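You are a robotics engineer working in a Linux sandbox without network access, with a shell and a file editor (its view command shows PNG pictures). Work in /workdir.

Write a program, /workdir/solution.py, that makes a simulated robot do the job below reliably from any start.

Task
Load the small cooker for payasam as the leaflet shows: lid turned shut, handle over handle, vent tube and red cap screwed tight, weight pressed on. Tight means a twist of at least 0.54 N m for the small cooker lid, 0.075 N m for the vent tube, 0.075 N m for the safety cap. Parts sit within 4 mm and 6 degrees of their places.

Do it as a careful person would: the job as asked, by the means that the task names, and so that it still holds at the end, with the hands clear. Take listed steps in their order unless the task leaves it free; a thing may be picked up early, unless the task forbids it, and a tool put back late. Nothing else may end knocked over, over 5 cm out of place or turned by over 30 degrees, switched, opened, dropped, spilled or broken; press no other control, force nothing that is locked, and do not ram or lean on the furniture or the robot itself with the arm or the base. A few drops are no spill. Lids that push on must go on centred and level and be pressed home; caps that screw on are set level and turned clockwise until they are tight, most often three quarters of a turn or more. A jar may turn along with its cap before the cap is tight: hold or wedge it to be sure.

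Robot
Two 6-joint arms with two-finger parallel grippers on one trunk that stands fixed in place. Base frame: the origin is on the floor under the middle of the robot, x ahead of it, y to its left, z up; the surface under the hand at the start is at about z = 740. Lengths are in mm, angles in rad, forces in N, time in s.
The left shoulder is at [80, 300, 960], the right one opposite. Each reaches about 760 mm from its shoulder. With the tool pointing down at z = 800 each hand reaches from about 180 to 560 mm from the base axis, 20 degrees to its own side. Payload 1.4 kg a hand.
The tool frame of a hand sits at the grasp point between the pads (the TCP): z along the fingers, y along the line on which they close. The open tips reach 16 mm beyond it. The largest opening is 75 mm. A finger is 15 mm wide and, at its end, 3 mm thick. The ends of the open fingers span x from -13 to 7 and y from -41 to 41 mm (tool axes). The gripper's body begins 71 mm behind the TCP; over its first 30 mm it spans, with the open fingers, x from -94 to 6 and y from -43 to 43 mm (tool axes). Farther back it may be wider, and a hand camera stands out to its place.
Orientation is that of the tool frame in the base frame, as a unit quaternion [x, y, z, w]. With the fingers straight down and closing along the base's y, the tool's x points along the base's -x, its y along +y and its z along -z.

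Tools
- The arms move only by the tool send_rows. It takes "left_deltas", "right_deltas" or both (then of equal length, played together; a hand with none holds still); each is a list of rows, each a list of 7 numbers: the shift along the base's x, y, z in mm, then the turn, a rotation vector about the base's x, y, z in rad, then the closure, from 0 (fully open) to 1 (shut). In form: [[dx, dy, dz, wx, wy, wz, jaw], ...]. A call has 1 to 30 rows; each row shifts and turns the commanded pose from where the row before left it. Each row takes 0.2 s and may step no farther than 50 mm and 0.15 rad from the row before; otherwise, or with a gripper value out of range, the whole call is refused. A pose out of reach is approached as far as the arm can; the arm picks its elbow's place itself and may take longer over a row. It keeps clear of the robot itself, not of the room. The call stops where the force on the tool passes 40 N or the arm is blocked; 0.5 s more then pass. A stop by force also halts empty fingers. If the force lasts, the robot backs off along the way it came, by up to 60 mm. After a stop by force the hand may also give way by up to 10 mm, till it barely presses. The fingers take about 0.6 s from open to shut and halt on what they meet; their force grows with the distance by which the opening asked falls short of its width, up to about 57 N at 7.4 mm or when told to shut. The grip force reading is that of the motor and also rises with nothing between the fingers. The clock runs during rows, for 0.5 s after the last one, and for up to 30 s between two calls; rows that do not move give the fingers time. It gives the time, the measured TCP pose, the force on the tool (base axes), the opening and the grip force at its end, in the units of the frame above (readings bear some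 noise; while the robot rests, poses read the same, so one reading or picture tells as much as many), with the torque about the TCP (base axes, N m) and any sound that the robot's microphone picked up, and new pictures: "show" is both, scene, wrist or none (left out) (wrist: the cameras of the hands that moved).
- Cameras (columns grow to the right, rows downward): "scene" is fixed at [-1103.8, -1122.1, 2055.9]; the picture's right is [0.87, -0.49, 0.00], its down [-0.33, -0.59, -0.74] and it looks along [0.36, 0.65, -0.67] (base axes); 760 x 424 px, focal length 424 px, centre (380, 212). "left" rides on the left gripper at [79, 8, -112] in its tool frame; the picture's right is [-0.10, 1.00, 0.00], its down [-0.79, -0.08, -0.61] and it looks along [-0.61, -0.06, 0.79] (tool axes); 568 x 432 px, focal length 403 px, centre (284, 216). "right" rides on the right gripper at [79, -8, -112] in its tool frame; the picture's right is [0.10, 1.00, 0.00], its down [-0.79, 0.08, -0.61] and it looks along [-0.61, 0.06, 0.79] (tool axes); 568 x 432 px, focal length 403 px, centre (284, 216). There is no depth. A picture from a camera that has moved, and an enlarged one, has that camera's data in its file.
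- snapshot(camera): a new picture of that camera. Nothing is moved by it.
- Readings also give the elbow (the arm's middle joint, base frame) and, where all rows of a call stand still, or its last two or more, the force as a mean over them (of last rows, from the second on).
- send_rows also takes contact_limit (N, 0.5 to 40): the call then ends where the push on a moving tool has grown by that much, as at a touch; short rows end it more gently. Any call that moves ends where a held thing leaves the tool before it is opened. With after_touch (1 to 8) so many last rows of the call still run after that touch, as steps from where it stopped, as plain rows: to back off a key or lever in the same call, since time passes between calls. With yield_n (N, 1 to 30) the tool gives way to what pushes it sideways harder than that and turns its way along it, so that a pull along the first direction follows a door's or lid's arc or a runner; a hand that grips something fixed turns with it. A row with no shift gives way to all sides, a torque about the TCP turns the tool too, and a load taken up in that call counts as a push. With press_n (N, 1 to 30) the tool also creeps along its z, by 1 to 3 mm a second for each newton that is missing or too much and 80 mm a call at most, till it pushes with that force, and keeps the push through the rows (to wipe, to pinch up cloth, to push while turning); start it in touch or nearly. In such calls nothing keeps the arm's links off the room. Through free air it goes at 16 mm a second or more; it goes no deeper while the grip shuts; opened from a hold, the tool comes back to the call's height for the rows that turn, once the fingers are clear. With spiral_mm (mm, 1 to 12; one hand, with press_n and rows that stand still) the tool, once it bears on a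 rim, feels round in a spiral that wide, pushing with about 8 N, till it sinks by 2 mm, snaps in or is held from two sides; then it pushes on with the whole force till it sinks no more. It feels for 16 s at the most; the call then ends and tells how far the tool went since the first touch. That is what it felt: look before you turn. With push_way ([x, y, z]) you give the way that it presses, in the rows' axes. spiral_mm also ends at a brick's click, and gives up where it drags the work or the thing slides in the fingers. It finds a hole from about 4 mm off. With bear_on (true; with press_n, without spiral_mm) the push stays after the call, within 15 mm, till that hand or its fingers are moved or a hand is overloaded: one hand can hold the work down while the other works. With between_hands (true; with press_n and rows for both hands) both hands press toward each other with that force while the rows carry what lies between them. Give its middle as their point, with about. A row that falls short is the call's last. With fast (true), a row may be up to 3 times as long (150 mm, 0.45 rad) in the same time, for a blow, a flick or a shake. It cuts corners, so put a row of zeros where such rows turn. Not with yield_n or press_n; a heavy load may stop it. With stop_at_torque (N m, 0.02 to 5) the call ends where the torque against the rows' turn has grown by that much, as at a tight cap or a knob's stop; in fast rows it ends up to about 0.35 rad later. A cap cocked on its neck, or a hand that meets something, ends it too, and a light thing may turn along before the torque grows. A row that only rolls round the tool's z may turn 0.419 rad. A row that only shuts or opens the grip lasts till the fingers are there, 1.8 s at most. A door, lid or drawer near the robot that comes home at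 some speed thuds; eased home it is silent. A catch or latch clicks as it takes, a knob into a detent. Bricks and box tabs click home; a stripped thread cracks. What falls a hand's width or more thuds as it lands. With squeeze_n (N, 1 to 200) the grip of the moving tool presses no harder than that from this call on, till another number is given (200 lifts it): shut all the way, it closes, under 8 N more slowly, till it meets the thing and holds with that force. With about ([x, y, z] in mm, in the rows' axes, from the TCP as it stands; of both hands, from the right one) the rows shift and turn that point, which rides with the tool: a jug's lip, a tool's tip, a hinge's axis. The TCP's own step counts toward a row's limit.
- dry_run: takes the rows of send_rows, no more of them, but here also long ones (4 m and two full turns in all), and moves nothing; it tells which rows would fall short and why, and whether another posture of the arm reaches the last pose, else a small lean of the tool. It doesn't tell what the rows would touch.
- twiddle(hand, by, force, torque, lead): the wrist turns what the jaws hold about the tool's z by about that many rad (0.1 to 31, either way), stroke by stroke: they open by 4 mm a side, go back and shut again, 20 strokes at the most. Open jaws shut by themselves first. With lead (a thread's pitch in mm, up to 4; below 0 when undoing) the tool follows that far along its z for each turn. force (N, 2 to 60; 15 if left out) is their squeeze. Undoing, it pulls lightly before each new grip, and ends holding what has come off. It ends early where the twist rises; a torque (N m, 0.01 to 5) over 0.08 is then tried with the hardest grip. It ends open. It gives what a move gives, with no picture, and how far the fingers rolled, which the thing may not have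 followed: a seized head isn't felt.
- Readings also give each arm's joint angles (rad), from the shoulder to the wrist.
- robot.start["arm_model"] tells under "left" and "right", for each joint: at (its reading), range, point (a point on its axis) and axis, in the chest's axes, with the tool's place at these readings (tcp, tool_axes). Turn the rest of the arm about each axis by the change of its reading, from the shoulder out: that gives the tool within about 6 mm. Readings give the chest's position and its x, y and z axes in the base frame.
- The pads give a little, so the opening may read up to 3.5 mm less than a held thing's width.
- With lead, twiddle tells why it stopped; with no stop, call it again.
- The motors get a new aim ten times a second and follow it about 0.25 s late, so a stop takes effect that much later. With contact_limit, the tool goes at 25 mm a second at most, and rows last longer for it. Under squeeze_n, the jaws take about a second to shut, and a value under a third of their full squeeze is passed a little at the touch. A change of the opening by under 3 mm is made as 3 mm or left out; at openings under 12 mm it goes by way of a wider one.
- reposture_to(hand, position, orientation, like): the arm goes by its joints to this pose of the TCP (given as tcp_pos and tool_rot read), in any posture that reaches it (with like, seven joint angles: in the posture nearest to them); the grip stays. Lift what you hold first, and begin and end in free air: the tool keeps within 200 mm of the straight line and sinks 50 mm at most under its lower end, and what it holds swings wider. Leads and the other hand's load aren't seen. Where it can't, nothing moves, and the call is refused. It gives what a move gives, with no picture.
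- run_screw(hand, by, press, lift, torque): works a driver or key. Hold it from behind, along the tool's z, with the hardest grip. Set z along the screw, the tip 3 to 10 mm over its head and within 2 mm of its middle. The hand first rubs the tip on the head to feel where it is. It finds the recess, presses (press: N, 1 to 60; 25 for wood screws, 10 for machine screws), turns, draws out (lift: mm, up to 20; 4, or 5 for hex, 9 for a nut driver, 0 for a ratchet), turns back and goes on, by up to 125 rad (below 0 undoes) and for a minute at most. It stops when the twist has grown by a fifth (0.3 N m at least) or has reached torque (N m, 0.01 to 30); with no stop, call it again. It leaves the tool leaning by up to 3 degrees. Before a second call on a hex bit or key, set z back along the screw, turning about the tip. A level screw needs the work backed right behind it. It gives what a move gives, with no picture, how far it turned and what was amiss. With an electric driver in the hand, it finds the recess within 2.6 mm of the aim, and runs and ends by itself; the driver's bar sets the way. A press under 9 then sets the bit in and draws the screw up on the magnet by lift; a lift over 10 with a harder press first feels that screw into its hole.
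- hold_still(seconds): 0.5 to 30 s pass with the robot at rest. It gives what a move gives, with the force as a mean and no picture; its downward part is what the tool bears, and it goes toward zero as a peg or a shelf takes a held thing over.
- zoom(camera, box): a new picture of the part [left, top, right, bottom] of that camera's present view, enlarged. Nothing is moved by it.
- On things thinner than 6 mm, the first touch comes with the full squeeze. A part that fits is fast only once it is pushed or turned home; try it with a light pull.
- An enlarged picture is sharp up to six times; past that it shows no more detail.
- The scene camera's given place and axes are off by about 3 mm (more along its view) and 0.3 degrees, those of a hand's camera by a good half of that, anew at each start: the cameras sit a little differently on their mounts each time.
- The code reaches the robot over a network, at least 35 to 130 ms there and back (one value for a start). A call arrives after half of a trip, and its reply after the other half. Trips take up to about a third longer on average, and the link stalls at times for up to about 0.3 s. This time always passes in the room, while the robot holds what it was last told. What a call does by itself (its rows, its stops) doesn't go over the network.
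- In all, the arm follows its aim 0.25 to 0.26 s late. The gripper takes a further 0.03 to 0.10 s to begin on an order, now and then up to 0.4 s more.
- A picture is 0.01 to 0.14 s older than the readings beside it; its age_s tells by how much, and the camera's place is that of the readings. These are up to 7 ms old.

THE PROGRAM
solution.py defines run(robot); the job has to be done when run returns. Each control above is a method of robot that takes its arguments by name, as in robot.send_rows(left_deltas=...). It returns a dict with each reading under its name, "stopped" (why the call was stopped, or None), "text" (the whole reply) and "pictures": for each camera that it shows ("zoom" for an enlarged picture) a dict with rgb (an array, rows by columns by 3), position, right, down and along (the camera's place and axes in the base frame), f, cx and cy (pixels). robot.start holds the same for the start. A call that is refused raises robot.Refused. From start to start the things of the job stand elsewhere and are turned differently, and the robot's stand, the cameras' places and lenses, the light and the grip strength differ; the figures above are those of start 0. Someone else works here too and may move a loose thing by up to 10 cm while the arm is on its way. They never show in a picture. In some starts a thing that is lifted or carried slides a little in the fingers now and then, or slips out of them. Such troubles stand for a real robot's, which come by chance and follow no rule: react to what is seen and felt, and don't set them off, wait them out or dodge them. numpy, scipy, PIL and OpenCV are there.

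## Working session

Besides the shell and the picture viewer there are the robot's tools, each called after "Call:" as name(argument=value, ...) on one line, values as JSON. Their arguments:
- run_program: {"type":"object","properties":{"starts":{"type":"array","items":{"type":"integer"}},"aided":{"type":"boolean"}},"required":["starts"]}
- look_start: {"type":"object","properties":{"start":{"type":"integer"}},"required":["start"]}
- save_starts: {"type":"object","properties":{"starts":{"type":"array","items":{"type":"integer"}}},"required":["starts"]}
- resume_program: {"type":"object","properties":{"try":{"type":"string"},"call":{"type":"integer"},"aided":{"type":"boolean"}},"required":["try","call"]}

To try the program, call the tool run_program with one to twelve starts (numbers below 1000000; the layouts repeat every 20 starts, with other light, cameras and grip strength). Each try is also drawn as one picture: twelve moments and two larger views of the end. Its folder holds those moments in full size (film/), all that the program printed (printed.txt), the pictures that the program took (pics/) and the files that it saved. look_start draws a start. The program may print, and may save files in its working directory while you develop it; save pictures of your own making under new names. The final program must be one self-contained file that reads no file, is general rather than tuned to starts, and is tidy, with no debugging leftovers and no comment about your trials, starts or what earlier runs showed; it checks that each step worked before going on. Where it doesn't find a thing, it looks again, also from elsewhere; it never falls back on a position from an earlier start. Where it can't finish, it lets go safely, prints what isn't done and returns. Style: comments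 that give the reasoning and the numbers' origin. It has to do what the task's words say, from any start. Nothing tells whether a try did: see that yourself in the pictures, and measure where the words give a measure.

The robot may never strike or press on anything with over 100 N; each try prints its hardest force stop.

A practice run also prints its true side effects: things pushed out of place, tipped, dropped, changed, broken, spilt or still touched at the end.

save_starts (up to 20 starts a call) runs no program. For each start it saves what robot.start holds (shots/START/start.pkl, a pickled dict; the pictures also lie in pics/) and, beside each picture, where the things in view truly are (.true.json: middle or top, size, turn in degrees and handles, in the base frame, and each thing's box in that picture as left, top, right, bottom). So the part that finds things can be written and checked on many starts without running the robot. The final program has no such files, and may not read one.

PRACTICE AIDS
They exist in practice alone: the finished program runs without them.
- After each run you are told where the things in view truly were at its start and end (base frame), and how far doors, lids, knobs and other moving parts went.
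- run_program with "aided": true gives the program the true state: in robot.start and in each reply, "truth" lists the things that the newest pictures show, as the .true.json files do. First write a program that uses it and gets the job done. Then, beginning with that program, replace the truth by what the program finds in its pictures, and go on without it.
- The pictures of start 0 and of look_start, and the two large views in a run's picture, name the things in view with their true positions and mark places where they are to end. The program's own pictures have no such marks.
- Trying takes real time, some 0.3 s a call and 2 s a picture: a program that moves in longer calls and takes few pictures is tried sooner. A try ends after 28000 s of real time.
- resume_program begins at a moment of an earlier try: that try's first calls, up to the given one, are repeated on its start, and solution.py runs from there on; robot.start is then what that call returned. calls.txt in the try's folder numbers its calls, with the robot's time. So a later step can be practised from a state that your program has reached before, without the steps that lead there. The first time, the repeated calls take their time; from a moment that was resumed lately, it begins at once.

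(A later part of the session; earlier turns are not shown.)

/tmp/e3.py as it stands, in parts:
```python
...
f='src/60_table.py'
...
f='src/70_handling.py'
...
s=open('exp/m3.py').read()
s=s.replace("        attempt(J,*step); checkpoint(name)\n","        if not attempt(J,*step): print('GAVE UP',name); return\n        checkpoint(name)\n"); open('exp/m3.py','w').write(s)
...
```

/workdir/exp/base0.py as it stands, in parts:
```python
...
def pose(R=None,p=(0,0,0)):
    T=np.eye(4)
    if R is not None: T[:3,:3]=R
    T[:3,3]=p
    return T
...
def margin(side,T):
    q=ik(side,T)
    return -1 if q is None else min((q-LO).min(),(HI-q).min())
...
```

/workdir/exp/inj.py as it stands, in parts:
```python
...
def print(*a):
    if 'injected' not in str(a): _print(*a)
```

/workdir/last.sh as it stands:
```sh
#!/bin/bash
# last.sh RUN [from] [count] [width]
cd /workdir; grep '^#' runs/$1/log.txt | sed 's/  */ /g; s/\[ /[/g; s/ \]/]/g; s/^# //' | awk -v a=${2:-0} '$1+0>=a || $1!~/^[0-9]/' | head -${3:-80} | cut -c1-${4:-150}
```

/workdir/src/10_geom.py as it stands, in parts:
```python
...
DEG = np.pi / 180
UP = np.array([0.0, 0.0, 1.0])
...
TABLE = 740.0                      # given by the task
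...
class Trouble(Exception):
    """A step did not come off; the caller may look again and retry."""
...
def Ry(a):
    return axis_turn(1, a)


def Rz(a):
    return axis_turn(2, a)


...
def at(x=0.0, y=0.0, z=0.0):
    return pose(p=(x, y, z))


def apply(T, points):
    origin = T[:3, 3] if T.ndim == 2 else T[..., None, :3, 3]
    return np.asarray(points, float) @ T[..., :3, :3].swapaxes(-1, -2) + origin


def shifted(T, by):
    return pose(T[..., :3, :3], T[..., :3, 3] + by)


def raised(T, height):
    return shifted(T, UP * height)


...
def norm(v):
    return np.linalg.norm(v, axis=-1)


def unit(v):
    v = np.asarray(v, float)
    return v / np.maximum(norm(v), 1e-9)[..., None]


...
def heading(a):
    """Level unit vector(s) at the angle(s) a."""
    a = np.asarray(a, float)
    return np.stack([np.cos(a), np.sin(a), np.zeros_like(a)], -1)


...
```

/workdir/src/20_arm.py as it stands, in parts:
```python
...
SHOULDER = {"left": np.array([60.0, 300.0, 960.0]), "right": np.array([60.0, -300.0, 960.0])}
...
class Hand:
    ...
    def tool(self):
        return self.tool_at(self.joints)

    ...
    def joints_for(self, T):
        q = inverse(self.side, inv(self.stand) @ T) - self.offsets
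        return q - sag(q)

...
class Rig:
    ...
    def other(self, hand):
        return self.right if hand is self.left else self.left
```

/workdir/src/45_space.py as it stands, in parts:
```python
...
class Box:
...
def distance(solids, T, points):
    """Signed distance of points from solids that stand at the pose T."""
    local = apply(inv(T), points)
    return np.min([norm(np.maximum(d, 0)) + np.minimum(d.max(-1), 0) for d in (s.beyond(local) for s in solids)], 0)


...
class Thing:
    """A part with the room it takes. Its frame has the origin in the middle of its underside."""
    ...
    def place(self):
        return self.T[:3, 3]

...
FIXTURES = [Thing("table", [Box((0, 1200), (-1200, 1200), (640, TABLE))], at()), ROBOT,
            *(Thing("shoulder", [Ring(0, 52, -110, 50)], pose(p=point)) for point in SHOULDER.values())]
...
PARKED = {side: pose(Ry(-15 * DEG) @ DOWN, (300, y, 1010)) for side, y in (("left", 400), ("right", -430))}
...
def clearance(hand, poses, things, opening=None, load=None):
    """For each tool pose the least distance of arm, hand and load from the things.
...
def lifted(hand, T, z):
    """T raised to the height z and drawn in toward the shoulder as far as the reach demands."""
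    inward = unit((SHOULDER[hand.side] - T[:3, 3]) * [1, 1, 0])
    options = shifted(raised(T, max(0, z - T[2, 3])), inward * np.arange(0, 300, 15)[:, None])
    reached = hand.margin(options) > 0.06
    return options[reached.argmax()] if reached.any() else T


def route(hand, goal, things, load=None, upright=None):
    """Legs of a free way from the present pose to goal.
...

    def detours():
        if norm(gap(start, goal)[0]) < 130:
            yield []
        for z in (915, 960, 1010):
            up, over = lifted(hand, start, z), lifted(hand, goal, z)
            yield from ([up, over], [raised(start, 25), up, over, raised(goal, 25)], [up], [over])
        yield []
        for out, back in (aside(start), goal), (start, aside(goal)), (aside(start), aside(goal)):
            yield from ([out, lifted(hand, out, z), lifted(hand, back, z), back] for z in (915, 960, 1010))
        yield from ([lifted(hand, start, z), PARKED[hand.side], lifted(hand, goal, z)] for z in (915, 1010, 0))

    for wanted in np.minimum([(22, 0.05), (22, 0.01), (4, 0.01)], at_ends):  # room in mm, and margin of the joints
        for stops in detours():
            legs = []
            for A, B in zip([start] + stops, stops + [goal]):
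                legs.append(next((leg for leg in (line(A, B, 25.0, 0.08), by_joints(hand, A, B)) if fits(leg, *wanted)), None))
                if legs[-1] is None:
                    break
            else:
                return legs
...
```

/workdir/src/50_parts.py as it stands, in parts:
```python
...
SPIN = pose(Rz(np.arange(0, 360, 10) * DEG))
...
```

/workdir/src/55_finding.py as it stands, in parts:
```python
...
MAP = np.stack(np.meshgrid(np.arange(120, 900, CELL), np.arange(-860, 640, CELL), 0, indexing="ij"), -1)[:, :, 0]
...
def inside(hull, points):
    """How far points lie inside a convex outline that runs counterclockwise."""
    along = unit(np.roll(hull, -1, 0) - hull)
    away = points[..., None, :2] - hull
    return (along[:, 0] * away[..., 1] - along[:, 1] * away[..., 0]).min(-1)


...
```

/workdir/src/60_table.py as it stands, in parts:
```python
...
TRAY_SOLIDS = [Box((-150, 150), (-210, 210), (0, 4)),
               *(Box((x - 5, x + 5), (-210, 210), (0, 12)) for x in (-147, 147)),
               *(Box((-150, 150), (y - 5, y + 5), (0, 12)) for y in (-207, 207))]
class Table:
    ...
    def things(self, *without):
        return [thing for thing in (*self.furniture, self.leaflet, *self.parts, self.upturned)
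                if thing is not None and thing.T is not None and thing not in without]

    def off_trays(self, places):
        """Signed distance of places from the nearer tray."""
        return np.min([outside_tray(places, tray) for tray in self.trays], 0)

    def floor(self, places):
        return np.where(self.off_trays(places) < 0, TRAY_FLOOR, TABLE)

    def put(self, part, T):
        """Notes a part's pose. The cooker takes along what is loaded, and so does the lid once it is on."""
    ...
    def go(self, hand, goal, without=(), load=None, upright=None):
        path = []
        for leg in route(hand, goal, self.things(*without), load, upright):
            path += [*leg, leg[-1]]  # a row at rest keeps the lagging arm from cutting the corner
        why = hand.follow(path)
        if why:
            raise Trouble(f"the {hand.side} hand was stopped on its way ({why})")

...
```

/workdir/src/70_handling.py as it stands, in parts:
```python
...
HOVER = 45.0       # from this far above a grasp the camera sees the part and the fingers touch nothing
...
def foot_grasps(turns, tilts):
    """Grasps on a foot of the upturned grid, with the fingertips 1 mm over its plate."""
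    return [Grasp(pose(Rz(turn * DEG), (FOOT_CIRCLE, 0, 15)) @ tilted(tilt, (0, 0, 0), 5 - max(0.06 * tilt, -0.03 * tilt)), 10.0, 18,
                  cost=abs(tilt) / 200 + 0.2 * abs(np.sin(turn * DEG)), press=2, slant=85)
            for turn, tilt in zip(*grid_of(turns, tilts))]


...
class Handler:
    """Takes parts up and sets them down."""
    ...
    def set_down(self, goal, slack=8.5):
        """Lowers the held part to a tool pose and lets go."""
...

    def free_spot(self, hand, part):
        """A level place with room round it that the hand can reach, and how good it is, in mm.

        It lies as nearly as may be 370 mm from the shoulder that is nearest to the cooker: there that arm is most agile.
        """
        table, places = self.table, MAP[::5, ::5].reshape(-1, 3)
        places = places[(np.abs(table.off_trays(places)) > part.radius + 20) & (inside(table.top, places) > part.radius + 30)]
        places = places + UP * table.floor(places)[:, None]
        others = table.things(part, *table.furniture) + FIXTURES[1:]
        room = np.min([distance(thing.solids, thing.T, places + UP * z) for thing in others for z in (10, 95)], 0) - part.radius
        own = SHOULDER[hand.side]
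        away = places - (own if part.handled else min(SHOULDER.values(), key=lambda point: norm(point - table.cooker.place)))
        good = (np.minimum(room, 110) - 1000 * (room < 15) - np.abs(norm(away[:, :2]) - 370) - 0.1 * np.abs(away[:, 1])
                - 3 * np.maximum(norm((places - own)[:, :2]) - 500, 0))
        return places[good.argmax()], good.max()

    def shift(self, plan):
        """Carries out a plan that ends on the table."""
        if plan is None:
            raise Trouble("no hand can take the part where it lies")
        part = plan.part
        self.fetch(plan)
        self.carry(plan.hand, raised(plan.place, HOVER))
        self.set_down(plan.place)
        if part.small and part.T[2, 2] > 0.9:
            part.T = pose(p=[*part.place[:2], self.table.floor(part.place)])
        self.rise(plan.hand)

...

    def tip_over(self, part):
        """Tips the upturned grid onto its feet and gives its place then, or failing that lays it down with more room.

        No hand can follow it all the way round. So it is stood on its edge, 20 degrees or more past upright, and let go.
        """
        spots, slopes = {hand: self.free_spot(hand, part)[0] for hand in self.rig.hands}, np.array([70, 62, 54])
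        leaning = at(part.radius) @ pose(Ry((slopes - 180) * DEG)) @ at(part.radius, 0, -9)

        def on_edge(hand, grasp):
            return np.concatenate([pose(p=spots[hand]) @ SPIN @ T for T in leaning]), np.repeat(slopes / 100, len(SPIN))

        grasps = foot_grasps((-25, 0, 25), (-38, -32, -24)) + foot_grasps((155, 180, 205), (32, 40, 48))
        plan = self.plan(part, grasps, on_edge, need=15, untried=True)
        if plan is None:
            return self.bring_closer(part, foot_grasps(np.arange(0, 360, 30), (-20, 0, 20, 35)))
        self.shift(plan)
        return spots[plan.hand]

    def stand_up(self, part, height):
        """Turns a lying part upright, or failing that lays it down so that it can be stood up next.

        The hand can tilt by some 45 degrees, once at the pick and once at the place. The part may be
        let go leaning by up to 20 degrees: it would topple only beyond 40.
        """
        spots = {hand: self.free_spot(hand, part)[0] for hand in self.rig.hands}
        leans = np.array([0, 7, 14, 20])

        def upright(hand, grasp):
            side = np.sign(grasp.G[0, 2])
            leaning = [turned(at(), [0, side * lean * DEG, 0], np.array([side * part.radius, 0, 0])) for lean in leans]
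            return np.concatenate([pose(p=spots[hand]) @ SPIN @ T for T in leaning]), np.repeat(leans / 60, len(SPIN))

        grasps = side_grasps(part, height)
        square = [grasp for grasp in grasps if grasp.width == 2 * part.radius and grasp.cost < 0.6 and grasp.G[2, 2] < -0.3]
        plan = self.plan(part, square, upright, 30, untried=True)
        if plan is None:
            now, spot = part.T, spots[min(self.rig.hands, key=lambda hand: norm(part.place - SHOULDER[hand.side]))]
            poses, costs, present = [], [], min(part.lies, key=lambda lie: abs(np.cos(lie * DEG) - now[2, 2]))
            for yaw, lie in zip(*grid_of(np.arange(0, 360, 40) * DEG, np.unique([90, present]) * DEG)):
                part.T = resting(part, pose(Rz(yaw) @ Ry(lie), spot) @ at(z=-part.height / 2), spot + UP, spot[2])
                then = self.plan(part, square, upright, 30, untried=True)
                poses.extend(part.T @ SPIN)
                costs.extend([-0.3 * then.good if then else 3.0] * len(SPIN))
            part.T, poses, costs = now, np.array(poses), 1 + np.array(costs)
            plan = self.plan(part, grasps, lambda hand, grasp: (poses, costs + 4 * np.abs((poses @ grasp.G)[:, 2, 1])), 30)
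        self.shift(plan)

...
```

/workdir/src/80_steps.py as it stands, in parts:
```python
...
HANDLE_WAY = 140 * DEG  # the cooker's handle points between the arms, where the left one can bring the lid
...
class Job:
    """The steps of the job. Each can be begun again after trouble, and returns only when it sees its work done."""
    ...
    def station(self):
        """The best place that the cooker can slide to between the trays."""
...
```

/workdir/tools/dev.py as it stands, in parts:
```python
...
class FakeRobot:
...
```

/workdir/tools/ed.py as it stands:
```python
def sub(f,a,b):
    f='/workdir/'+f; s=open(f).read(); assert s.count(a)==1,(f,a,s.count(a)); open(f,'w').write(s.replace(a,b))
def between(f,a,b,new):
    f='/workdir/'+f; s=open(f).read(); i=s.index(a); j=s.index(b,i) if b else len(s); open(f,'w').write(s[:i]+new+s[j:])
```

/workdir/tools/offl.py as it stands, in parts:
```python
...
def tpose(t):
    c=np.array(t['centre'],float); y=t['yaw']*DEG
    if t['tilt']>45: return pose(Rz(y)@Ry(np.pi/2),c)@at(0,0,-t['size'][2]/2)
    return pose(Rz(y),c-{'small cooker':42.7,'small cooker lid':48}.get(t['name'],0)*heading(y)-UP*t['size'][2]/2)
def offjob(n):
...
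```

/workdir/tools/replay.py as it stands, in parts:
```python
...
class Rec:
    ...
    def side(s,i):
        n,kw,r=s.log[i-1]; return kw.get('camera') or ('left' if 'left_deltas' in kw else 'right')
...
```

```bash
cd /workdir && cat src/*.py > solution.py; for r in runs/091_*; do echo == $r; ./last.sh $(basename $r) 0 3000 130 | grep -E "INJECT|TROUBLE|CRASH|CHECKPOINT lid|plan upturned" | grep -v injected | sed 's/INJECT //' | uniq -f1 -c | sed 's/^ *1 //'; done
```

```text
== runs/091_start17
98 grid at [27. 79. 209.] TRUE[-2.1 2.7 4.] y-20 t180
150 plan upturned grid right 0.57 pick[316. -112. 770.] z[0. 0. -1.] place[514. -116. 766.] z[0. 0. -1.] w10.0
174 plan upturned grid left 0.37 pick[515. -107. 764.] z[-0.07 -0.74 -0.67] place[513. -83. 844.] z[-0.16 -0.9 -0.4] w10.0
220 grid at [201. -37. 179.] TRUE[164.9 1.7 0.] y-63 t0
297 grid at [146. -51. 192.] TRUE[192.9 95.7 3.] y-162 t2
324 TROUBLE the left hand was stopped on its way (stopped in row 7 (left hand): the held thing left the tool; the commanded pose i
400 TROUBLE no free way for the right hand
402 TROUBLE the grid slipped out of the fingers
617 pan cover at [3. 0. 168.] TRUE[1.35 1.29 76.] y101 t0
647 gasket at [-14. 20. 179.] TRUE[11.35 79.29 79.5] y150 t73
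711 TROUBLE the fingers did not close on the gasket as they should
      7 775 TROUBLE the gasket is not where it was
      5 978 TROUBLE the fingers did not close on the gasket as they should
== runs/091_start2
91 grid at [80. 164. 225.] TRUE[129.29 161.45 9.] y116 t6
124 grid at [-7. -70. 213.] TRUE[48.29 -131.55 24.] y-144 t155
      2 356 plan upturned grid None
356 TROUBLE no hand can take the part where it lies
      2 365 plan upturned grid None
365 TROUBLE no hand can take the part where it lies
      2 424 plan upturned grid None
424 TROUBLE no hand can take the part where it lies
      2 433 plan upturned grid None
433 TROUBLE no hand can take the part where it lies
      2 492 plan upturned grid None
492 TROUBLE no hand can take the part where it lies
      2 501 plan upturned grid None
501 TROUBLE no hand can take the part where it lies
548 plan upturned grid right 0.46 pick[401. -284. 810.] z[-0.21 0.24 -0.95] place[533. -165. 841.] z[0.48 -0.82 -0.31] w10.0
590 grid at [42. -43. 211.] TRUE[4.29 7.45 4.] y92 t180
769 plan upturned grid None
769 plan upturned grid right 0.45 pick[309. -84. 766.] z[0. 0. -1.] place[522. -114. 766.] z[0. 0. -1.] w10.0
772 TROUBLE the upturned grid is not where it was
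780 plan upturned grid right 0.42 pick[350. -151. 770.] z[0. 0. -1.] place[530. -114. 766.] z[0. 0. -1.] w10.0
803 plan upturned grid left 1.15 pick[525. -105. 764.] z[0.32 -0.67 -0.67] place[516. 75. 848.] z[-0.16 -0.9 -0.4] w10.0
1002 pan cover at [-2. 0. 166.] TRUE[0.29 -0.55 76.] y-136 t0
1030 gasket at [54. -420. 182.] TRUE[133.29 -405.55 3.5] y103 t0
1055 gasket at [57. -439. 179.] TRUE[116.29 -385.55 3.5] y106 t0
1131 gasket at [107. -233. 178.] TRUE[124.29 -311.55 12.5] y143 t7
1158 gasket at [45. -216. 174.] TRUE[113.29 -246.55 3.5] y148 t0
1274 lid at [-2. 5. 221.] TRUE[0.56 0.11 112.] y170 t0
1314 CHECKPOINT lid
== runs/091_start4
96 grid at [-7. -83. 210.] TRUE[53.29 -144.55 23.] y-16 t157
154 plan upturned grid None
154 plan upturned grid right 0.54 pick[480. -290. 789.] z[-0.09 -0.38 -0.92] place[542. -165. 766.] z[0. 0. -1.] w10.0
181 plan upturned grid None
181 plan upturned grid right 0.63 pick[541. -164. 766.] z[0. -0. -1.] place[542. -165. 766.] z[0. 0. -1.] w10.0
208 plan upturned grid None
208 plan upturned grid right 0.62 pick[541. -165. 766.] z[0. -0. -1.] place[542. -165. 766.] z[0. 0. -1.] w10.0
236 plan upturned grid None
236 plan upturned grid right 0.63 pick[542. -166. 766.] z[0. -0. -1.] place[542. -165. 766.] z[0. 0. -1.] w10.0
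265 plan upturned grid None
265 plan upturned grid right 0.62 pick[542. -165. 766.] z[-0. -0. -1.] place[542. -165. 766.] z[0. 0. -1.] w10.0
285 TROUBLE the grid is nowhere to be seen on its feet
355 plan upturned grid None
355 plan upturned grid right 0.63 pick[541. -166. 766.] z[0. 0. -1.] place[542. -165. 766.] z[0. 0. -1.] w10.0
383 plan upturned grid None
383 plan upturned grid right 0.62 pick[542. -166. 766.] z[0. 0. -1.] place[542. -165. 766.] z[0. 0. -1.] w10.0
386 TROUBLE the upturned grid is not where it was
400 plan upturned grid None
400 plan upturned grid right 0.48 pick[566. -253. 767.] z[0.26 0.22 -0.94] place[541. -160. 767.] z[0.06 -0.34 -0.94] w10.0
429 plan upturned grid None
429 plan upturned grid right 0.63 pick[541. -164. 766.] z[0. -0. -1.] place[542. -164. 766.] z[0. 0. -1.] w10.0
458 plan upturned grid None
458 plan upturned grid right 0.63 pick[557. -257. 766.] z[0. -0. -1.] place[542. -165. 766.] z[0. 0. -1.] w10.0
487 plan upturned grid None
487 plan upturned grid right 0.63 pick[557. -257. 766.] z[0. -0. -1.] place[542. -165. 766.] z[0. 0. -1.] w10.0
515 plan upturned grid None
515 plan upturned grid right 0.63 pick[558. -256. 766.] z[0. 0. -1.] place[542. -165. 766.] z[0. 0. -1.] w10.0
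537 TROUBLE the grid is nowhere to be seen on its feet
604 plan upturned grid None
604 plan upturned grid right 0.62 pick[558. -256. 766.] z[0. -0. -1.] place[542. -165. 766.] z[0. 0. -1.] w10.0
633 plan upturned grid None
633 plan upturned grid right 0.63 pick[558. -256. 766.] z[0. 0. -1.] place[542. -165. 766.] z[0. 0. -1.] w10.0
662 plan upturned grid None
662 plan upturned grid right 0.63 pick[558. -255. 766.] z[-0. -0. -1.] place[542. -165. 766.] z[0. 0. -1.] w10.0
690 plan upturned grid None
690 plan upturned grid right 0.62 pick[543. -165. 766.] z[0. 0. -1.] place[542. -164. 766.] z[0. 0. -1.] w10.0
717 plan upturned grid None
717 plan upturned grid right 0.63 pick[557. -256. 766.] z[0. -0. -1.] place[542. -165. 766.] z[0. 0. -1.] w10.0
728 TROUBLE the upturned grid slipped out of the fingers
739 plan upturned grid None
739 plan upturned grid right 0.63 pick[561. -262. 766.] z[0. 0. -1.] place[542. -164. 766.] z[0. 0. -1.] w10.0
770 plan upturned grid None
770 plan upturned grid right 0.63 pick[555. -255. 766.] z[0. 0. -1.] place[542. -165. 766.] z[0. 0. -1.] w10.0
799 plan upturned grid None
799 plan upturned grid right 0.62 pick[557. -257. 766.] z[0. 0. -1.] place[542. -165. 766.] z[0. 0. -1.] w10.0
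828 plan upturned grid None
828 plan upturned grid right 0.63 pick[557. -258. 766.] z[0. 0. -1.] place[542. -165. 766.] z[0. 0. -1.] w10.0
858 plan upturned grid None
858 plan upturned grid right 0.63 pick[557. -257. 766.] z[0. 0. -1.] place[542. -165. 766.] z[0. 0. -1.] w10.0
880 TROUBLE the grid is nowhere to be seen on its feet
951 plan upturned grid None
951 plan upturned grid right 0.63 pick[559. -257. 766.] z[0. 0. -1.] place[542. -165. 766.] z[0. 0. -1.] w10.0
979 plan upturned grid None
979 plan upturned grid right 0.63 pick[542. -167. 766.] z[0. 0. -1.] place[542. -164. 766.] z[0. 0. -1.] w10.0
1007 plan upturned grid None
1007 plan upturned grid right 0.63 pick[557. -256. 766.] z[0. 0. -1.] place[542. -165. 766.] z[0. 0. -1.] w10.0
1035 plan upturned grid None
1035 plan upturned grid right 0.62 pick[542. -166. 766.] z[0. 0. -1.] place[542. -164. 766.] z[0. 0. -1.] w10.0
1064 plan upturned grid None
1064 plan upturned grid right 0.63 pick[557. -256. 766.] z[0. 0. -1.] place[542. -165. 766.] z[0. 0. -1.] w10.0
1086 TROUBLE the grid is nowhere to be seen on its feet
1096 plan upturned grid None
1096 plan upturned grid right 0.63 pick[558. -255. 766.] z[-0. -0. -1.] place[542. -165. 766.] z[0. 0. -1.] w10.0
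1125 plan upturned grid None
1125 plan upturned grid right 0.63 pick[558. -254. 766.] z[0. 0. -1.] place[542. -165. 766.] z[0. 0. -1.] w10.0
1152 plan upturned grid None
1152 plan upturned grid right 0.62 pick[558. -254. 766.] z[-0. 0. -1.] place[542. -165. 766.] z[0. 0. -1.] w10.0
1181 plan upturned grid None
1181 plan upturned grid right 0.63 pick[559. -254. 766.] z[0. 0. -1.] place[542. -165. 766.] z[0. 0. -1.] w10.0
1211 plan upturned grid None
1211 plan upturned grid right 0.63 pick[558. -254. 766.] z[-0. -0. -1.] place[542. -165. 766.] z[0. 0. -1.] w10.0
1233 TROUBLE the grid is nowhere to be seen on its feet
1242 plan upturned grid None
1242 plan upturned grid right 0.62 pick[541. -165. 766.] z[0. -0. -1.] place[542. -164. 766.] z[0. 0. -1.] w10.0
1272 plan upturned grid None
1272 plan upturned grid right 0.63 pick[557. -256. 766.] z[0. 0. -1.] place[542. -165. 766.] z[0. 0. -1.] w10.0
1301 plan upturned grid None
1301 plan upturned grid right 0.63 pick[541. -167. 766.] z[0. -0. -1.] place[542. -164. 766.] z[0. 0. -1.] w10.0
1330 plan upturned grid None
1330 plan upturned grid right 0.63 pick[555. -257. 766.] z[0. 0. -1.] place[542. -165. 766.] z[0. 0. -1.] w10.0
1359 plan upturned grid None
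1359 plan upturned grid right 0.62 pick[542. -165. 766.] z[0. -0. -1.] place[542. -164. 766.] z[0. 0. -1.] w10.0
1382 TROUBLE the grid is nowhere to be seen on its feet
1392 plan upturned grid None
1392 plan upturned grid right 0.63 pick[556. -256. 766.] z[0. -0. -1.] place[542. -165. 766.] z[0. 0. -1.] w10.0
1420 plan upturned grid None
1420 plan upturned grid right 0.62 pick[541. -165. 766.] z[0. -0. -1.] place[542. -164. 766.] z[0. 0. -1.] w10.0
1448 plan upturned grid None
1448 plan upturned grid right 0.62 pick[557. -255. 766.] z[0. 0. -1.] place[542. -165. 766.] z[0. 0. -1.] w10.0
1465 TROUBLE the right hand was stopped on its way (stopped in row 5 (right hand): the held thing left the tool; the commanded pos
1477 plan upturned grid None
1477 plan upturned grid right 0.63 pick[559. -276. 779.] z[-0. -0.11 -0.99] place[542. -164. 766.] z[0. 0. -1.] w10.0
1509 plan upturned grid None
1509 plan upturned grid right 0.64 pick[557. -253. 766.] z[0. 0. -1.] place[542. -165. 766.] z[0. 0. -1.] w10.0
1536 plan upturned grid None
1536 plan upturned grid right 0.63 pick[558. -254. 766.] z[0. 0. -1.] place[542. -165. 766.] z[0. 0. -1.] w10.0
1566 plan upturned grid None
1566 plan upturned grid right 0.63 pick[557. -255. 766.] z[0. 0. -1.] place[542. -165. 766.] z[0. 0. -1.] w10.0
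1593 plan upturned grid None
1593 plan upturned grid right 0.63 pick[558. -253. 766.] z[0. 0. -1.] place[542. -165. 766.] z[0. 0. -1.] w10.0
1606 TROUBLE the right hand was stopped on its way (stopped in row 3 (right hand): the held thing left the tool; the commanded pos
1618 plan upturned grid None
1618 plan upturned grid right 0.63 pick[562. -268. 766.] z[-0. 0. -1.] place[542. -164. 766.] z[0. 0. -1.] w10.0
1651 plan upturned grid None
1651 plan upturned grid right 0.63 pick[557. -255. 766.] z[0. -0. -1.] place[542. -165. 766.] z[0. 0. -1.] w10.0
1680 plan upturned grid None
1680 plan upturned grid right 0.63 pick[558. -258. 766.] z[0. 0. -1.] place[542. -165. 766.] z[0. 0. -1.] w10.0
1707 plan upturned grid None
1707 plan upturned grid right 0.63 pick[558. -258. 766.] z[0. 0. -1.] place[542. -165. 766.] z[0. 0. -1.] w10.0
1737 plan upturned grid None
1737 plan upturned grid right 0.62 pick[557. -258. 766.] z[0. 0. -1.] place[542. -165. 766.] z[0. 0. -1.] w10.0
1759 TROUBLE the grid is nowhere to be seen on its feet
1768 plan upturned grid None
1768 plan upturned grid right 0.63 pick[558. -258. 766.] z[0. 0. -1.] place[542. -165. 766.] z[0. 0. -1.] w10.0
1795 plan upturned grid None
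1795 plan upturned grid right 0.62 pick[543. -166. 766.] z[0. 0. -1.] place[542. -164. 766.] z[0. 0. -1.] w10.0
1824 plan upturned grid None
1824 plan upturned grid right 0.63 pick[558. -256. 766.] z[-0. 0. -1.] place[542. -165. 766.] z[0. 0. -1.] w10.0
1852 plan upturned grid None
1852 plan upturned grid right 0.63 pick[559. -256. 766.] z[0. 0. -1.] place[542. -165. 766.] z[0. 0. -1.] w10.0
1881 plan upturned grid None
1881 plan upturned grid right 0.62 pick[542. -166. 766.] z[0. -0. -1.] place[542. -164. 766.] z[0. 0. -1.] w10.0
1903 TROUBLE the grid is nowhere to be seen on its feet
1913 plan upturned grid None
1913 plan upturned grid right 0.64 pick[559. -257. 766.] z[0. -0. -1.] place[542. -165. 766.] z[0. 0. -1.] w10.0
1941 plan upturned grid None
1941 plan upturned grid right 0.62 pick[558. -257. 766.] z[0. -0. -1.] place[542. -165. 766.] z[0. 0. -1.] w10.0
1970 plan upturned grid None
1970 plan upturned grid right 0.63 pick[542. -167. 766.] z[0. -0. -1.] place[542. -164. 766.] z[0. 0. -1.] w10.0
1998 plan upturned grid None
1998 plan upturned grid right 0.63 pick[557. -257. 766.] z[0. -0. -1.] place[542. -165. 766.] z[0. 0. -1.] w10.0
2027 plan upturned grid None
2027 plan upturned grid right 0.62 pick[542. -165. 766.] z[0. -0. -1.] place[542. -164. 766.] z[0. 0. -1.] w10.0
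2050 TROUBLE the grid is nowhere to be seen on its feet
== runs/091_start8
91 grid at [160. 225. 219.] TRUE[158.82 167.87 4.] y85 t0
116 grid at [75. 99. 223.] TRUE[61.82 209.87 16.] y-7 t168
231 plan upturned grid left 1.29 pick[411. 74. 792.] z[0.49 0.12 -0.86] place[535. -85. 840.] z[-0.07 -0.96 -0.25] w10.0
     14 276 TROUBLE no free way for the right hand
```

```bash
cd /workdir; cat src/*.py | cmp - solution.py; ./last.sh 091_start8 229 60 140 | grep -v "TROUBLE no free\|sink" | cut -c1-140 | tail -16; echo; ./last.sh 091_start17 376 22 130 | grep -v "large\|small"
```

```text
242 lower 0.3 [-1.1 0.1 1.]
244 grip 10.1 [-0.1 1. 2.2]
253 lower 1.7 [-0.8 1. 1.2]
260 fit fit_large grid r s0.08 n6 d[11.11 0.6 -0.95] tilt0.0 err[39.11 -26.4 -1.95]
260 fit fit_large grid r s0.16 n12 d[12.48 -3.18 11.21] tilt25.3 err[40.48 -30.18 10.21]
260 large grid s0.95 err[1.81 0.62 2.02]
264 fit fit_large grid l s0.77 n58 d[2.18 -1.46 1.22] tilt0.0 err[3.99 -0.85 0.22]
264 fit fit_large grid l s0.96 n72 d[2.11 -0.17 1.62] tilt1.7 err[3.92 0.45 0.62]
264 plan grid right 1.80 pick[567. -82. 768.] z[0.21 0.39 -0.9] place[356. -146. 795.] z[0.26 -0.39 -0.88] w3
268 fit fit_large grid r s0.96 n66 d[-3.01 -0.14 1.4] tilt1.7 err[0.91 0.31 2.02]
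268 fit fit_large grid r s0.96 n66 d[-3.06 -0.27 1.49] tilt1.5 err[0.86 0.18 2.1]
270 fit fit_large grid r s0.93 n70 d[0.18 -0.05 0.71] tilt1.7 err[1.08 0.26 1.32]
270 fit fit_large grid r s0.93 n70 d[0.18 -0.37 0.88] tilt1.3 err[1.09 -0.06 1.5]
273 lower 1.6 [-0.6 -0.3 3.7]
274 grip 2.0 [2.4 -0.1 3.7]
276 fit regard grid r s0.96 n72 d[3.47 -1.72 -10.54] tilt7.6 err[3.09 -2.05 1.4]

381 fit inspect grid r s0.08 n6 d[1.83 -5.99 1.17] tilt2.5 err[-85.96 -108.31 2.17]
381 fit inspect grid r s0.13 n10 d[-35.4 -4.35 28.9] tilt26.5 err[-123.19 -106.68 29.9]
381 inspect grid False
386 plan grid right 1.94 pick[434. 73. 772.] z[0.34 0.06 -0.94] place[308. -67. 795.] z[-0.08 0.39 -0.92] w3
397 lower 0.4 [0.7 0.2 1.3]
398 grip 1.8 [-1.8 0.7 3.4]
400 fit regard grid r s0.96 n72 d[3.94 5.43 -10.17] tilt11.9 err[5.49 3.69 1.62]
400 TROUBLE no free way for the right hand
402 TROUBLE the grid slipped out of the fingers
```

```bash
cd /workdir && cat > tools/atstate.py <<'E'
import sys; sys.path.insert(0,'/workdir/tools')
from offl import *
def atstate(run,call):
    st,log,ex=pickle.load(open(f'/workdir/runs/{run}/log.pkl','rb')); s=pickle.loads(ex['cp']['survey'][1])
    J=Job(FakeRobot(log[call-1][2])); t=J.table; tr={}
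    for h,c in zip(J.rig.hands,s['cal']): h.offsets,h.stand,h.mount,h.drift,h.jaw=c
    for p,T in zip(t.parts,s['T']): p.T=T
    for n,kw,r in log[:call]:
        for x in r.get('truth') or []: tr[x['name']]=x
        for h in J.rig.hands: h.whole=(r.get('pictures') or {}).get(h.side,h.whole)
    J.cooker.T=tpose(tr['small cooker']); t.trays=s['trays']; t.top=s['top']
    t.furniture=[Thing("tray", TRAY_SOLIDS, pose(Rz(yaw), (x, y, TABLE))) for x, y, yaw in t.trays]
    if s['leaflet']: t.leaflet=Thing('leaflet',[Box(*np.array(s['leaflet'][:2]).T)],s['leaflet'][2])
    return J,[f for f in ex['fits'] if f[0]<=call],tr
E
cat > /tmp/m.py <<'E'
import sys; sys.path.insert(0,'/workdir/tools')
from atstate import *
for run,call in ('091_start8',276),('091_start17',400):
    J,fits,tr=atstate(run,call); h=J.rig.right; g=J.layers[0]; g.T=fits[-1][2]; t=J.table
    load=apply(inv(h.tool)@g.T,g.corners); th=t.things(g)
    print(run,h.tool[:3,3],h.tool[:3,2],'grid',g.place,'cooker',J.cooker.place,'q',h.joints_for(h.tool))
    up=raised(h.tool,np.arange(-45,181,22.5)[:,None]); print(' room',clearance(h,up,th,load=load).round(),'\n margin',h.margin(up))
    print(' ',[(x.name,clearance(h,up,[x],load=load)[2:].min().round()) for x in th if clearance(h,up,[x],load=load)[2:].min()<20])
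E
python3 /tmp/m.py
```

```text
091_start8 [562.86 -82.84 809.16] [ 0.2   0.39 -0.9 ] grid [515.09 -55.05 772.4 ] cooker [ 378.18 -100.87  740.  ] q [0.38 1.06 0.92 0.81 0.27 0.63]
 room [-19.   1.   5.   5.   5.   3.   3.  19.  30.  30.  30.] 
 margin [ 0.29  0.27  0.24  0.2   0.15  0.1   0.04 -1.06 -1.14 -1.22 -1.31]
  [('tray', np.float64(16.0)), ('cooker', np.float64(3.0))]
091_start17 [440.34  70.69 817.49] [ 0.34  0.11 -0.93] grid [452.49  19.69 776.62] cooker [348.1 -85.7 740. ] q [ 0.76  0.96  1.07  0.8  -0.09 -0.58]
 room [-19.   1.   9.   9.   9.   3.   4.  21.  30.  30.  30.] 
 margin [ 0.41  0.38  0.35  0.31  0.26  0.2   0.13  0.06 -1.06 -1.14 -1.23]
  [('tray', np.float64(20.0)), ('cooker', np.float64(3.0))]
```

```bash
cd /workdir && python3 - <<'E'
import sys; sys.path.insert(0,'tools')
from ed import *
f='src/45_space.py'
sub(f,'''    def detours():
''','''    def climb(T, z):
        """Stops on the way from T up to the height z, which goes straight up for as long as the reach lets."""
        way = raised(T, np.linspace(0, max(0, z - T[2, 3]), 12)[:, None])
        return [T, way[max(1, np.cumprod(hand.margin(way) > 0.06).sum()) - 1], lifted(hand, T, z)]

    def detours():
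''')
sub(f,'''            yield from ([out, lifted(hand, out, z), lifted(hand, back, z), back] for z in (915, 960, 1010))''','''            yield from (climb(out, z) + climb(back, z)[::-1] for z in (915, 960, 1010))''')
sub(f,'''(4, 0.01)], at_ends)''','''(4, 0.01), (0, 0.01)], at_ends)''')
f='src/70_handling.py'
sub(f,'''    def free_spot(self, hand, part):
        """A level place with room round it that the hand can reach, and how good it is, in mm.

        It lies as nearly''','''    def free_spots(self, hand, part, count):
        """Level places with room round them that the hand can reach, 60 mm apart or more, and how good each is, in mm.

        The best lies as nearly''')
sub(f,'''        return places[good.argmax()], good.max()

    def shift''','''        spots = []
        for _ in range(count):
            spots.append((places[good.argmax()], good.max()))
            good[norm(places - spots[-1][0]) < 60] -= 2000
        return spots[:1] + [spot for spot in spots[1:] if spot[1] > -500]

    def free_spot(self, hand, part):
        return self.free_spots(hand, part, 1)[0]

    def shift''')
between(f,'    def tip_over(','    def stand_up(','''    def tip_over(self, part):
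        """Tips the upturned grid onto its feet and gives its place then, or failing that lays it down to be tipped next.

        No hand can follow it all the way round. So it is stood on its edge, 20 degrees or more past upright, and let go.
        """
        slopes, on_edge, flat = np.array([70, 62, 54]), {}, {}
        leaning = SPIN[:, None] @ at(part.radius) @ pose(Ry((slopes - 180) * DEG)) @ at(part.radius, 0, -9)
        for hand in self.rig.hands:
            places, good = map(np.array, zip(*self.free_spots(hand, part, 6)))
            costs = (110 - good[:, None, None]) / 400 + np.tile(slopes / 100, (len(SPIN), 1))
            on_edge[hand] = (pose(p=places)[:, None, None] @ leaning).reshape(-1, 4, 4), costs.ravel()
            flat[hand] = (pose(p=places)[:, None] @ SPIN[:6:3]).reshape(-1, 4, 4)
        grasps = foot_grasps((-25, 0, 25), (-38, -32, -24)) + foot_grasps((155, 180, 205), (32, 40, 48))

        def tipping(T):
            there = copy(part)
            there.T = T
            return self.plan(there, grasps, lambda hand, grasp: on_edge[hand], need=12, riders=[part], untried=True)

        plan = tipping(part.T)
        if plan is None:
            pass
        return plan

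''')
E
cat > /tmp/m.py <<'E'
import sys; sys.path.insert(0,'/workdir/tools')
from offl import *
for n in map(int,sys.argv[1:]):
    J=offjob(n); t=J.table; t.put(J.cooker,pose(Rz(HANDLE_WAY),J.station())); J.layers[0].T=None; U=t.upturned; H=J.handler; out=[]
    for h in J.rig.hands:
        sp=H.free_spots(h,U,6); U.T=pose(p=sp[0][0]); t0=time.time(); p=H.tip_over(U)
        out.append(f"{len(sp)} {sp[0][0][:2]} {p and (p.hand.side[0],round(float(p.good),1),p.place[:2,3].round())} {time.time()-t0:.0f}s")
    print(n,*out,flush=True)
E
(python3 /tmp/m.py 0 1 2 3 4 5 6 7 8 9 > /tmp/a.txt 2>&1 & python3 /tmp/m.py 10 11 12 13 14 15 16 17 18 19 > /tmp/b.txt 2>&1; wait); cat /tmp/a.txt /tmp/b.txt | sed 's/array//g; s/  */ /g' | cut -c1-140 | tail -22
```

```text
0 1 [ 500. -150.] ('r', 0.3, ([ 326., -499.])) 1s 4 [ 320. -500.] ('r', 0.5, ([ 327., -503.])) 1s
1 1 [ 580. -140.] None 0s 3 [ 590. -210.] None 0s
2 2 [510. 80.] ('r', 0.3, ([510., -95.])) 1s 6 [ 520. -160.] ('r', 0.1, ([510., -95.])) 0s
3 3 [500. -30.] ('r', -0.6, ([494., -46.])) 1s 5 [ 520. -110.] ('r', -0.0, ([499., -45.])) 0s
4 1 [ 550. -120.] ('r', -0.3, ([ 550., -145.])) 0s 4 [ 550. -210.] ('r', -1.6, ([ 608., -197.])) 0s
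5 2 [500. 80.] ('r', 0.3, ([510., -95.])) 1s 6 [ 530. -160.] ('r', 0.3, ([510., -95.])) 0s
6 1 [ 500. -150.] ('r', 0.4, ([ 530., -145.])) 0s 5 [ 530. -210.] ('r', 0.4, ([ 530., -145.])) 0s
7 1 [550. -80.] ('r', -0.8, ([ 557., -161.])) 1s 4 [ 550. -160.] ('r', -1.7, ([555., -85.])) 0s
8 1 [550. -80.] ('r', -1.2, ([545., -95.])) 0s 3 [ 560. -160.] ('r', -0.4, ([550., -95.])) 0s
9 1 [ 500. -140.] ('r', 0.3, ([ 510., -145.])) 1s 6 [ 510. -210.] ('r', -0.5, ([ 515., -146.])) 0s
10 1 [ 500. -140.] ('r', 0.4, ([ 510., -145.])) 0s 5 [ 510. -210.] ('r', -0.5, ([ 515., -146.])) 0s
11 1 [540. -90.] ('r', -1.3, ([ 545., -106.])) 0s 4 [ 550. -170.] ('r', -0.8, ([ 545., -105.])) 0s
12 2 [490. 60.] ('l', -0.2, ([489., 55.])) 1s 4 [ 600. -420.] ('r', -0.6, ([ 603., -355.])) 0s
13 4 [500. -50.] ('r', -0.8, ([504., -44.])) 1s 6 [ 520. -110.] ('r', -0.1, ([499., -45.])) 0s
14 1 [590. 50.] ('l', -2.7, ([590., 45.])) 0s 1 [600. -10.] ('l', -2.5, ([584., 45.])) 0s
15 2 [500. -60.] ('l', -1.6, ([504., -66.])) 0s 4 [ 520. -110.] ('r', -1.2, ([ 520., -104.])) 0s
16 3 [450. 70.] ('r', 0.3, ([ 500., -105.])) 1s 6 [ 540. -160.] ('r', 0.3, ([ 500., -105.])) 1s
17 2 [500. -80.] ('r', 0.1, ([510., -95.])) 1s 6 [ 510. -160.] ('r', -0.5, ([515., -95.])) 0s
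18 2 [470. 40.] ('r', 0.4, ([ 500., -135.])) 1s 6 [ 510. -210.] ('l', -0.2, ([463., 37.])) 0s
19 3 [490. 0.] ('l', -0.9, ([489., -5.])) 1s 4 [500. -60.] ('l', -0.6, ([489., -6.])) 0s
```

```bash
cd /workdir && python3 - <<'E'
import sys; sys.path.insert(0,'tools')
from ed import *
f='src/70_handling.py'
between(f,'    def free_spots(','    def shift(','''    def free_spots(self, hand, part, count):
        """Places with room round them that the hand can reach, 40 mm apart or more, and how good each is, in mm.

        The best lies as nearly as may be 370 mm from the shoulder that is nearest to the cooker: there that arm
        is most agile. Only the best is sure to be level; the others may lie across a tray's rim.
        """
        table, places = self.table, MAP[::5, ::5].reshape(-1, 3)
        places = places[inside(table.top, places) > part.radius + 30]
        places = places + UP * table.floor(places)[:, None]
        others = table.things(part, *table.furniture) + FIXTURES[1:]
        room = np.min([distance(thing.solids, thing.T, places + UP * z) for thing in others for z in (10, 95)], 0) - part.radius
        own = SHOULDER[hand.side]
        away = places - (own if part.handled else min(SHOULDER.values(), key=lambda point: norm(point - table.cooker.place)))
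        good = (np.minimum(room, 110) - 1000 * (room < 15) - np.abs(norm(away[:, :2]) - 370) - 0.1 * np.abs(away[:, 1])
                - 3 * np.maximum(norm((places - own)[:, :2]) - 500, 0))
        uneven, spots = np.abs(table.off_trays(places)) <= part.radius + 20, []
        while not spots or (len(spots) < count and good.max() > -600):
            best = (good - uneven * (100 if spots else 1e4)).argmax()
            spots.append((places[best], good[best] - 100 * uneven[best]))
            good[norm(places - places[best]) < 40] = -np.inf
        return spots

    def free_spot(self, hand, part):
        return self.free_spots(hand, part, 1)[0]

''')
sub(f,'''    def shift(self, plan):''','''    def shift(self, plan, **options):''')
sub(f,'''        self.set_down(plan.place)
        if part.small''','''        self.set_down(plan.place, **options)
        if part.small''')
between(f,'    def tip_over(','    def stand_up(','''    def tip_over(self, part):
        """Tips the upturned grid onto its feet and gives its place then, or failing that lays it down to be tipped next.

        No hand can follow it all the way round. So it is stood on its edge, 20 degrees or more past upright, and let go.
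        """
        slopes, spots, on_edge = np.array([70, 62, 54]), {}, {}
        leaning = (SPIN[:, None] @ at(part.radius) @ pose(Ry((slopes - 180) * DEG)) @ at(part.radius, 0, -9)).reshape(-1, 4, 4)
        for hand in self.rig.hands:
            spots[hand] = self.free_spots(hand, part, 12)
            on_edge[hand] = (np.concatenate([shifted(leaning, spot) for spot, _ in spots[hand]]),
                             np.concatenate([np.tile(slopes / 100, len(SPIN)) + (110 - good) / 600 for _, good in spots[hand]]))
        aslant = foot_grasps((-25, 0, 25), (-38, -32, -24)) + foot_grasps((140, 160, 180, 200, 220), (32, 40, 48))

        def tipping(T):
            there = copy(part)
            there.T = T
            return self.plan(there, aslant, lambda hand, grasp: on_edge[hand], need=12, riders=[part], untried=True)

        plan, place = tipping(part.T), None
        if plan:
            edge = apply(plan.place @ inv(plan.grasp.G), [(-part.radius, 0, 9), (0, 0, 9)])
            plan.part, place = part, edge[0] + part.radius * unit((edge[1] - edge[0]) * [1, 1, 0])
        else:
            lies = [pose(Rz(yaw * DEG), spot) for own in spots.values() for spot, _ in own[:5] for yaw in (0, 30)]
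            costs = np.repeat([3 - then.good if then else np.inf for then in map(tipping, lies)], len(part.alike)) / 2
            poses = np.concatenate([T @ part.alike for T in lies])
            plan = self.plan(part, foot_grasps(np.arange(0, 360, 30), (-20, 0, 20, 35)), lambda hand, grasp: (poses, costs))
        self.shift(plan, slack=17)  # it may come down on a tray's rim, which is 12 mm high
        return place

''')
E
cat > /tmp/m.py <<'E'
import sys; sys.path.insert(0,'/workdir/tools')
from offl import *
def shift(s,p,**k):
    if p is None: raise Trouble('none')
    h=p.hand; class_=type(h); A=raised(p.pick,HOVER); q=h.joints_for(A); o=s.rig.other(h)
    class_.joints=property(lambda x:q if x is h else x.joints_for(PARKED[x.side])); class_.width=property(lambda x:10)
    try: L=route(h,raised(p.place,HOVER),s.table.things(p.part),p.load); r=f'z{max(l[:,2,3].max() for l in L):.0f}'
    except Trouble: r='NOROUTE'
    OUT.append(f'{p.hand.side[0]}{p.good:.1f}{r}'); p.part.T=p.place@inv(p.grasp.G)
Handler.shift=shift
for n in map(int,sys.argv[1:]):
    J=offjob(n); t=J.table; t.put(J.cooker,pose(Rz(HANDLE_WAY),J.station())); J.layers[0].T=None; U=t.upturned; H=J.handler; OUT=[]; rng=np.random.default_rng(n); t0=time.time()
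    for k in range(3):
        while True:
            p=J.cooker.place+heading(rng.uniform(-1.2,1.6))*rng.uniform(139,230); p[2]=t.floor(p)+4*(abs(t.off_trays(p))<60); U.T=pose(Rz(rng.random()),p)
            if min(distance(x.solids,x.T,apply(U.T,U.corners)).min() for x in t.things(U,*t.furniture))>0: break
        try:
            for _ in range(3):
                if H.tip_over(U) is not None: break
            else: OUT.append('LOOP')
        except Trouble: OUT.append(f'FAIL{p[:2].round()}')
        OUT.append('|')
    print(n,*OUT,f'{time.time()-t0:.0f}s',flush=True)
E
(timeout 500 python3 /tmp/m.py 0 1 2 3 4 5 6 7 8 9 > /tmp/a.txt 2>&1 & timeout 500 python3 /tmp/m.py 10 11 12 13 14 15 16 17 18 19 > /tmp/b.txt 2>&1; wait); cat /tmp/a.txt /tmp/b.txt | sed 's/array//g; s/  */ /g' | cut -c1-140 | tail -22
```

```text
0 r0.8z960 | r0.9z986 | r0.4z960 | 8s
1 r-0.6z915 | r-1.1z915 | r-1.3z916 | 2s
2 r0.2z915 | l0.2z915 | r0.3z962 | 6s
3 r0.3z1010 | l0.1z960 | l0.1z915 | 6s
4 r0.3z915 | r0.5z960 | r0.5z960 | 4s
5 l0.3z917 | l-0.1z1010 | r0.6z915 | 4s
6 r0.8z915 | r0.4z915 | r0.8z960 | 6s
7 r0.0z915 | r0.1z962 | r0.1z962 | 2s
8 r-0.4z915 | r-0.5z915 | r-0.7z963 | 2s
9 r0.7z915 | r0.3z915 | r0.7z915 | 5s
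10 r0.9z919 | r0.6z924 | r0.5z915 | 7s
11 r0.4z962 | r0.0z915 | r-0.0z1010 | 3s
12 r0.4z960 | l-0.2z971 | l0.3z960 | 8s
13 r-0.0z961 | r0.5z915 | r0.4z961 | 6s
14 l-1.1z915 | l-1.2z915 | l-0.7z915 | 2s
15 r0.4z915 | r0.6z960 | r0.6z915 | 6s
16 r0.4z927 | r0.6z915 | l0.6z915 | 6s
17 l0.2z1010 | r0.5z917 | r0.7z915 | 6s
18 r0.7z915 | r0.8z915 | r0.2z1010 | 5s
19 l0.1z915 | l0.1z890 | r0.3z960 | 6s
```

```bash
cd /workdir && ls && wc -l src/*.py && cat mk.sh && awk 'length>132' src/*.py | wc -l
```

```text
__pycache__
exp
final_v1.py
final_v2.py
final_v3.py
final_v4.py
final_v5.py
last.sh
mk.sh
pics
runs
shots
solution.py
src
start0
tab.py
tools
   143 src/10_geom.py
   215 src/20_arm.py
   251 src/30_vision.py
   106 src/40_calib.py
   200 src/45_space.py
   172 src/50_parts.py
   250 src/55_finding.py
   271 src/60_table.py
   448 src/70_handling.py
   699 src/80_steps.py
    40 src/90_run.py
  2795 total
#!/bin/bash
cd /workdir; cat src/*.py exp/logger.py exp/trace.py "$@" > solution.py; python3 -m py_compile solution.py
1
```

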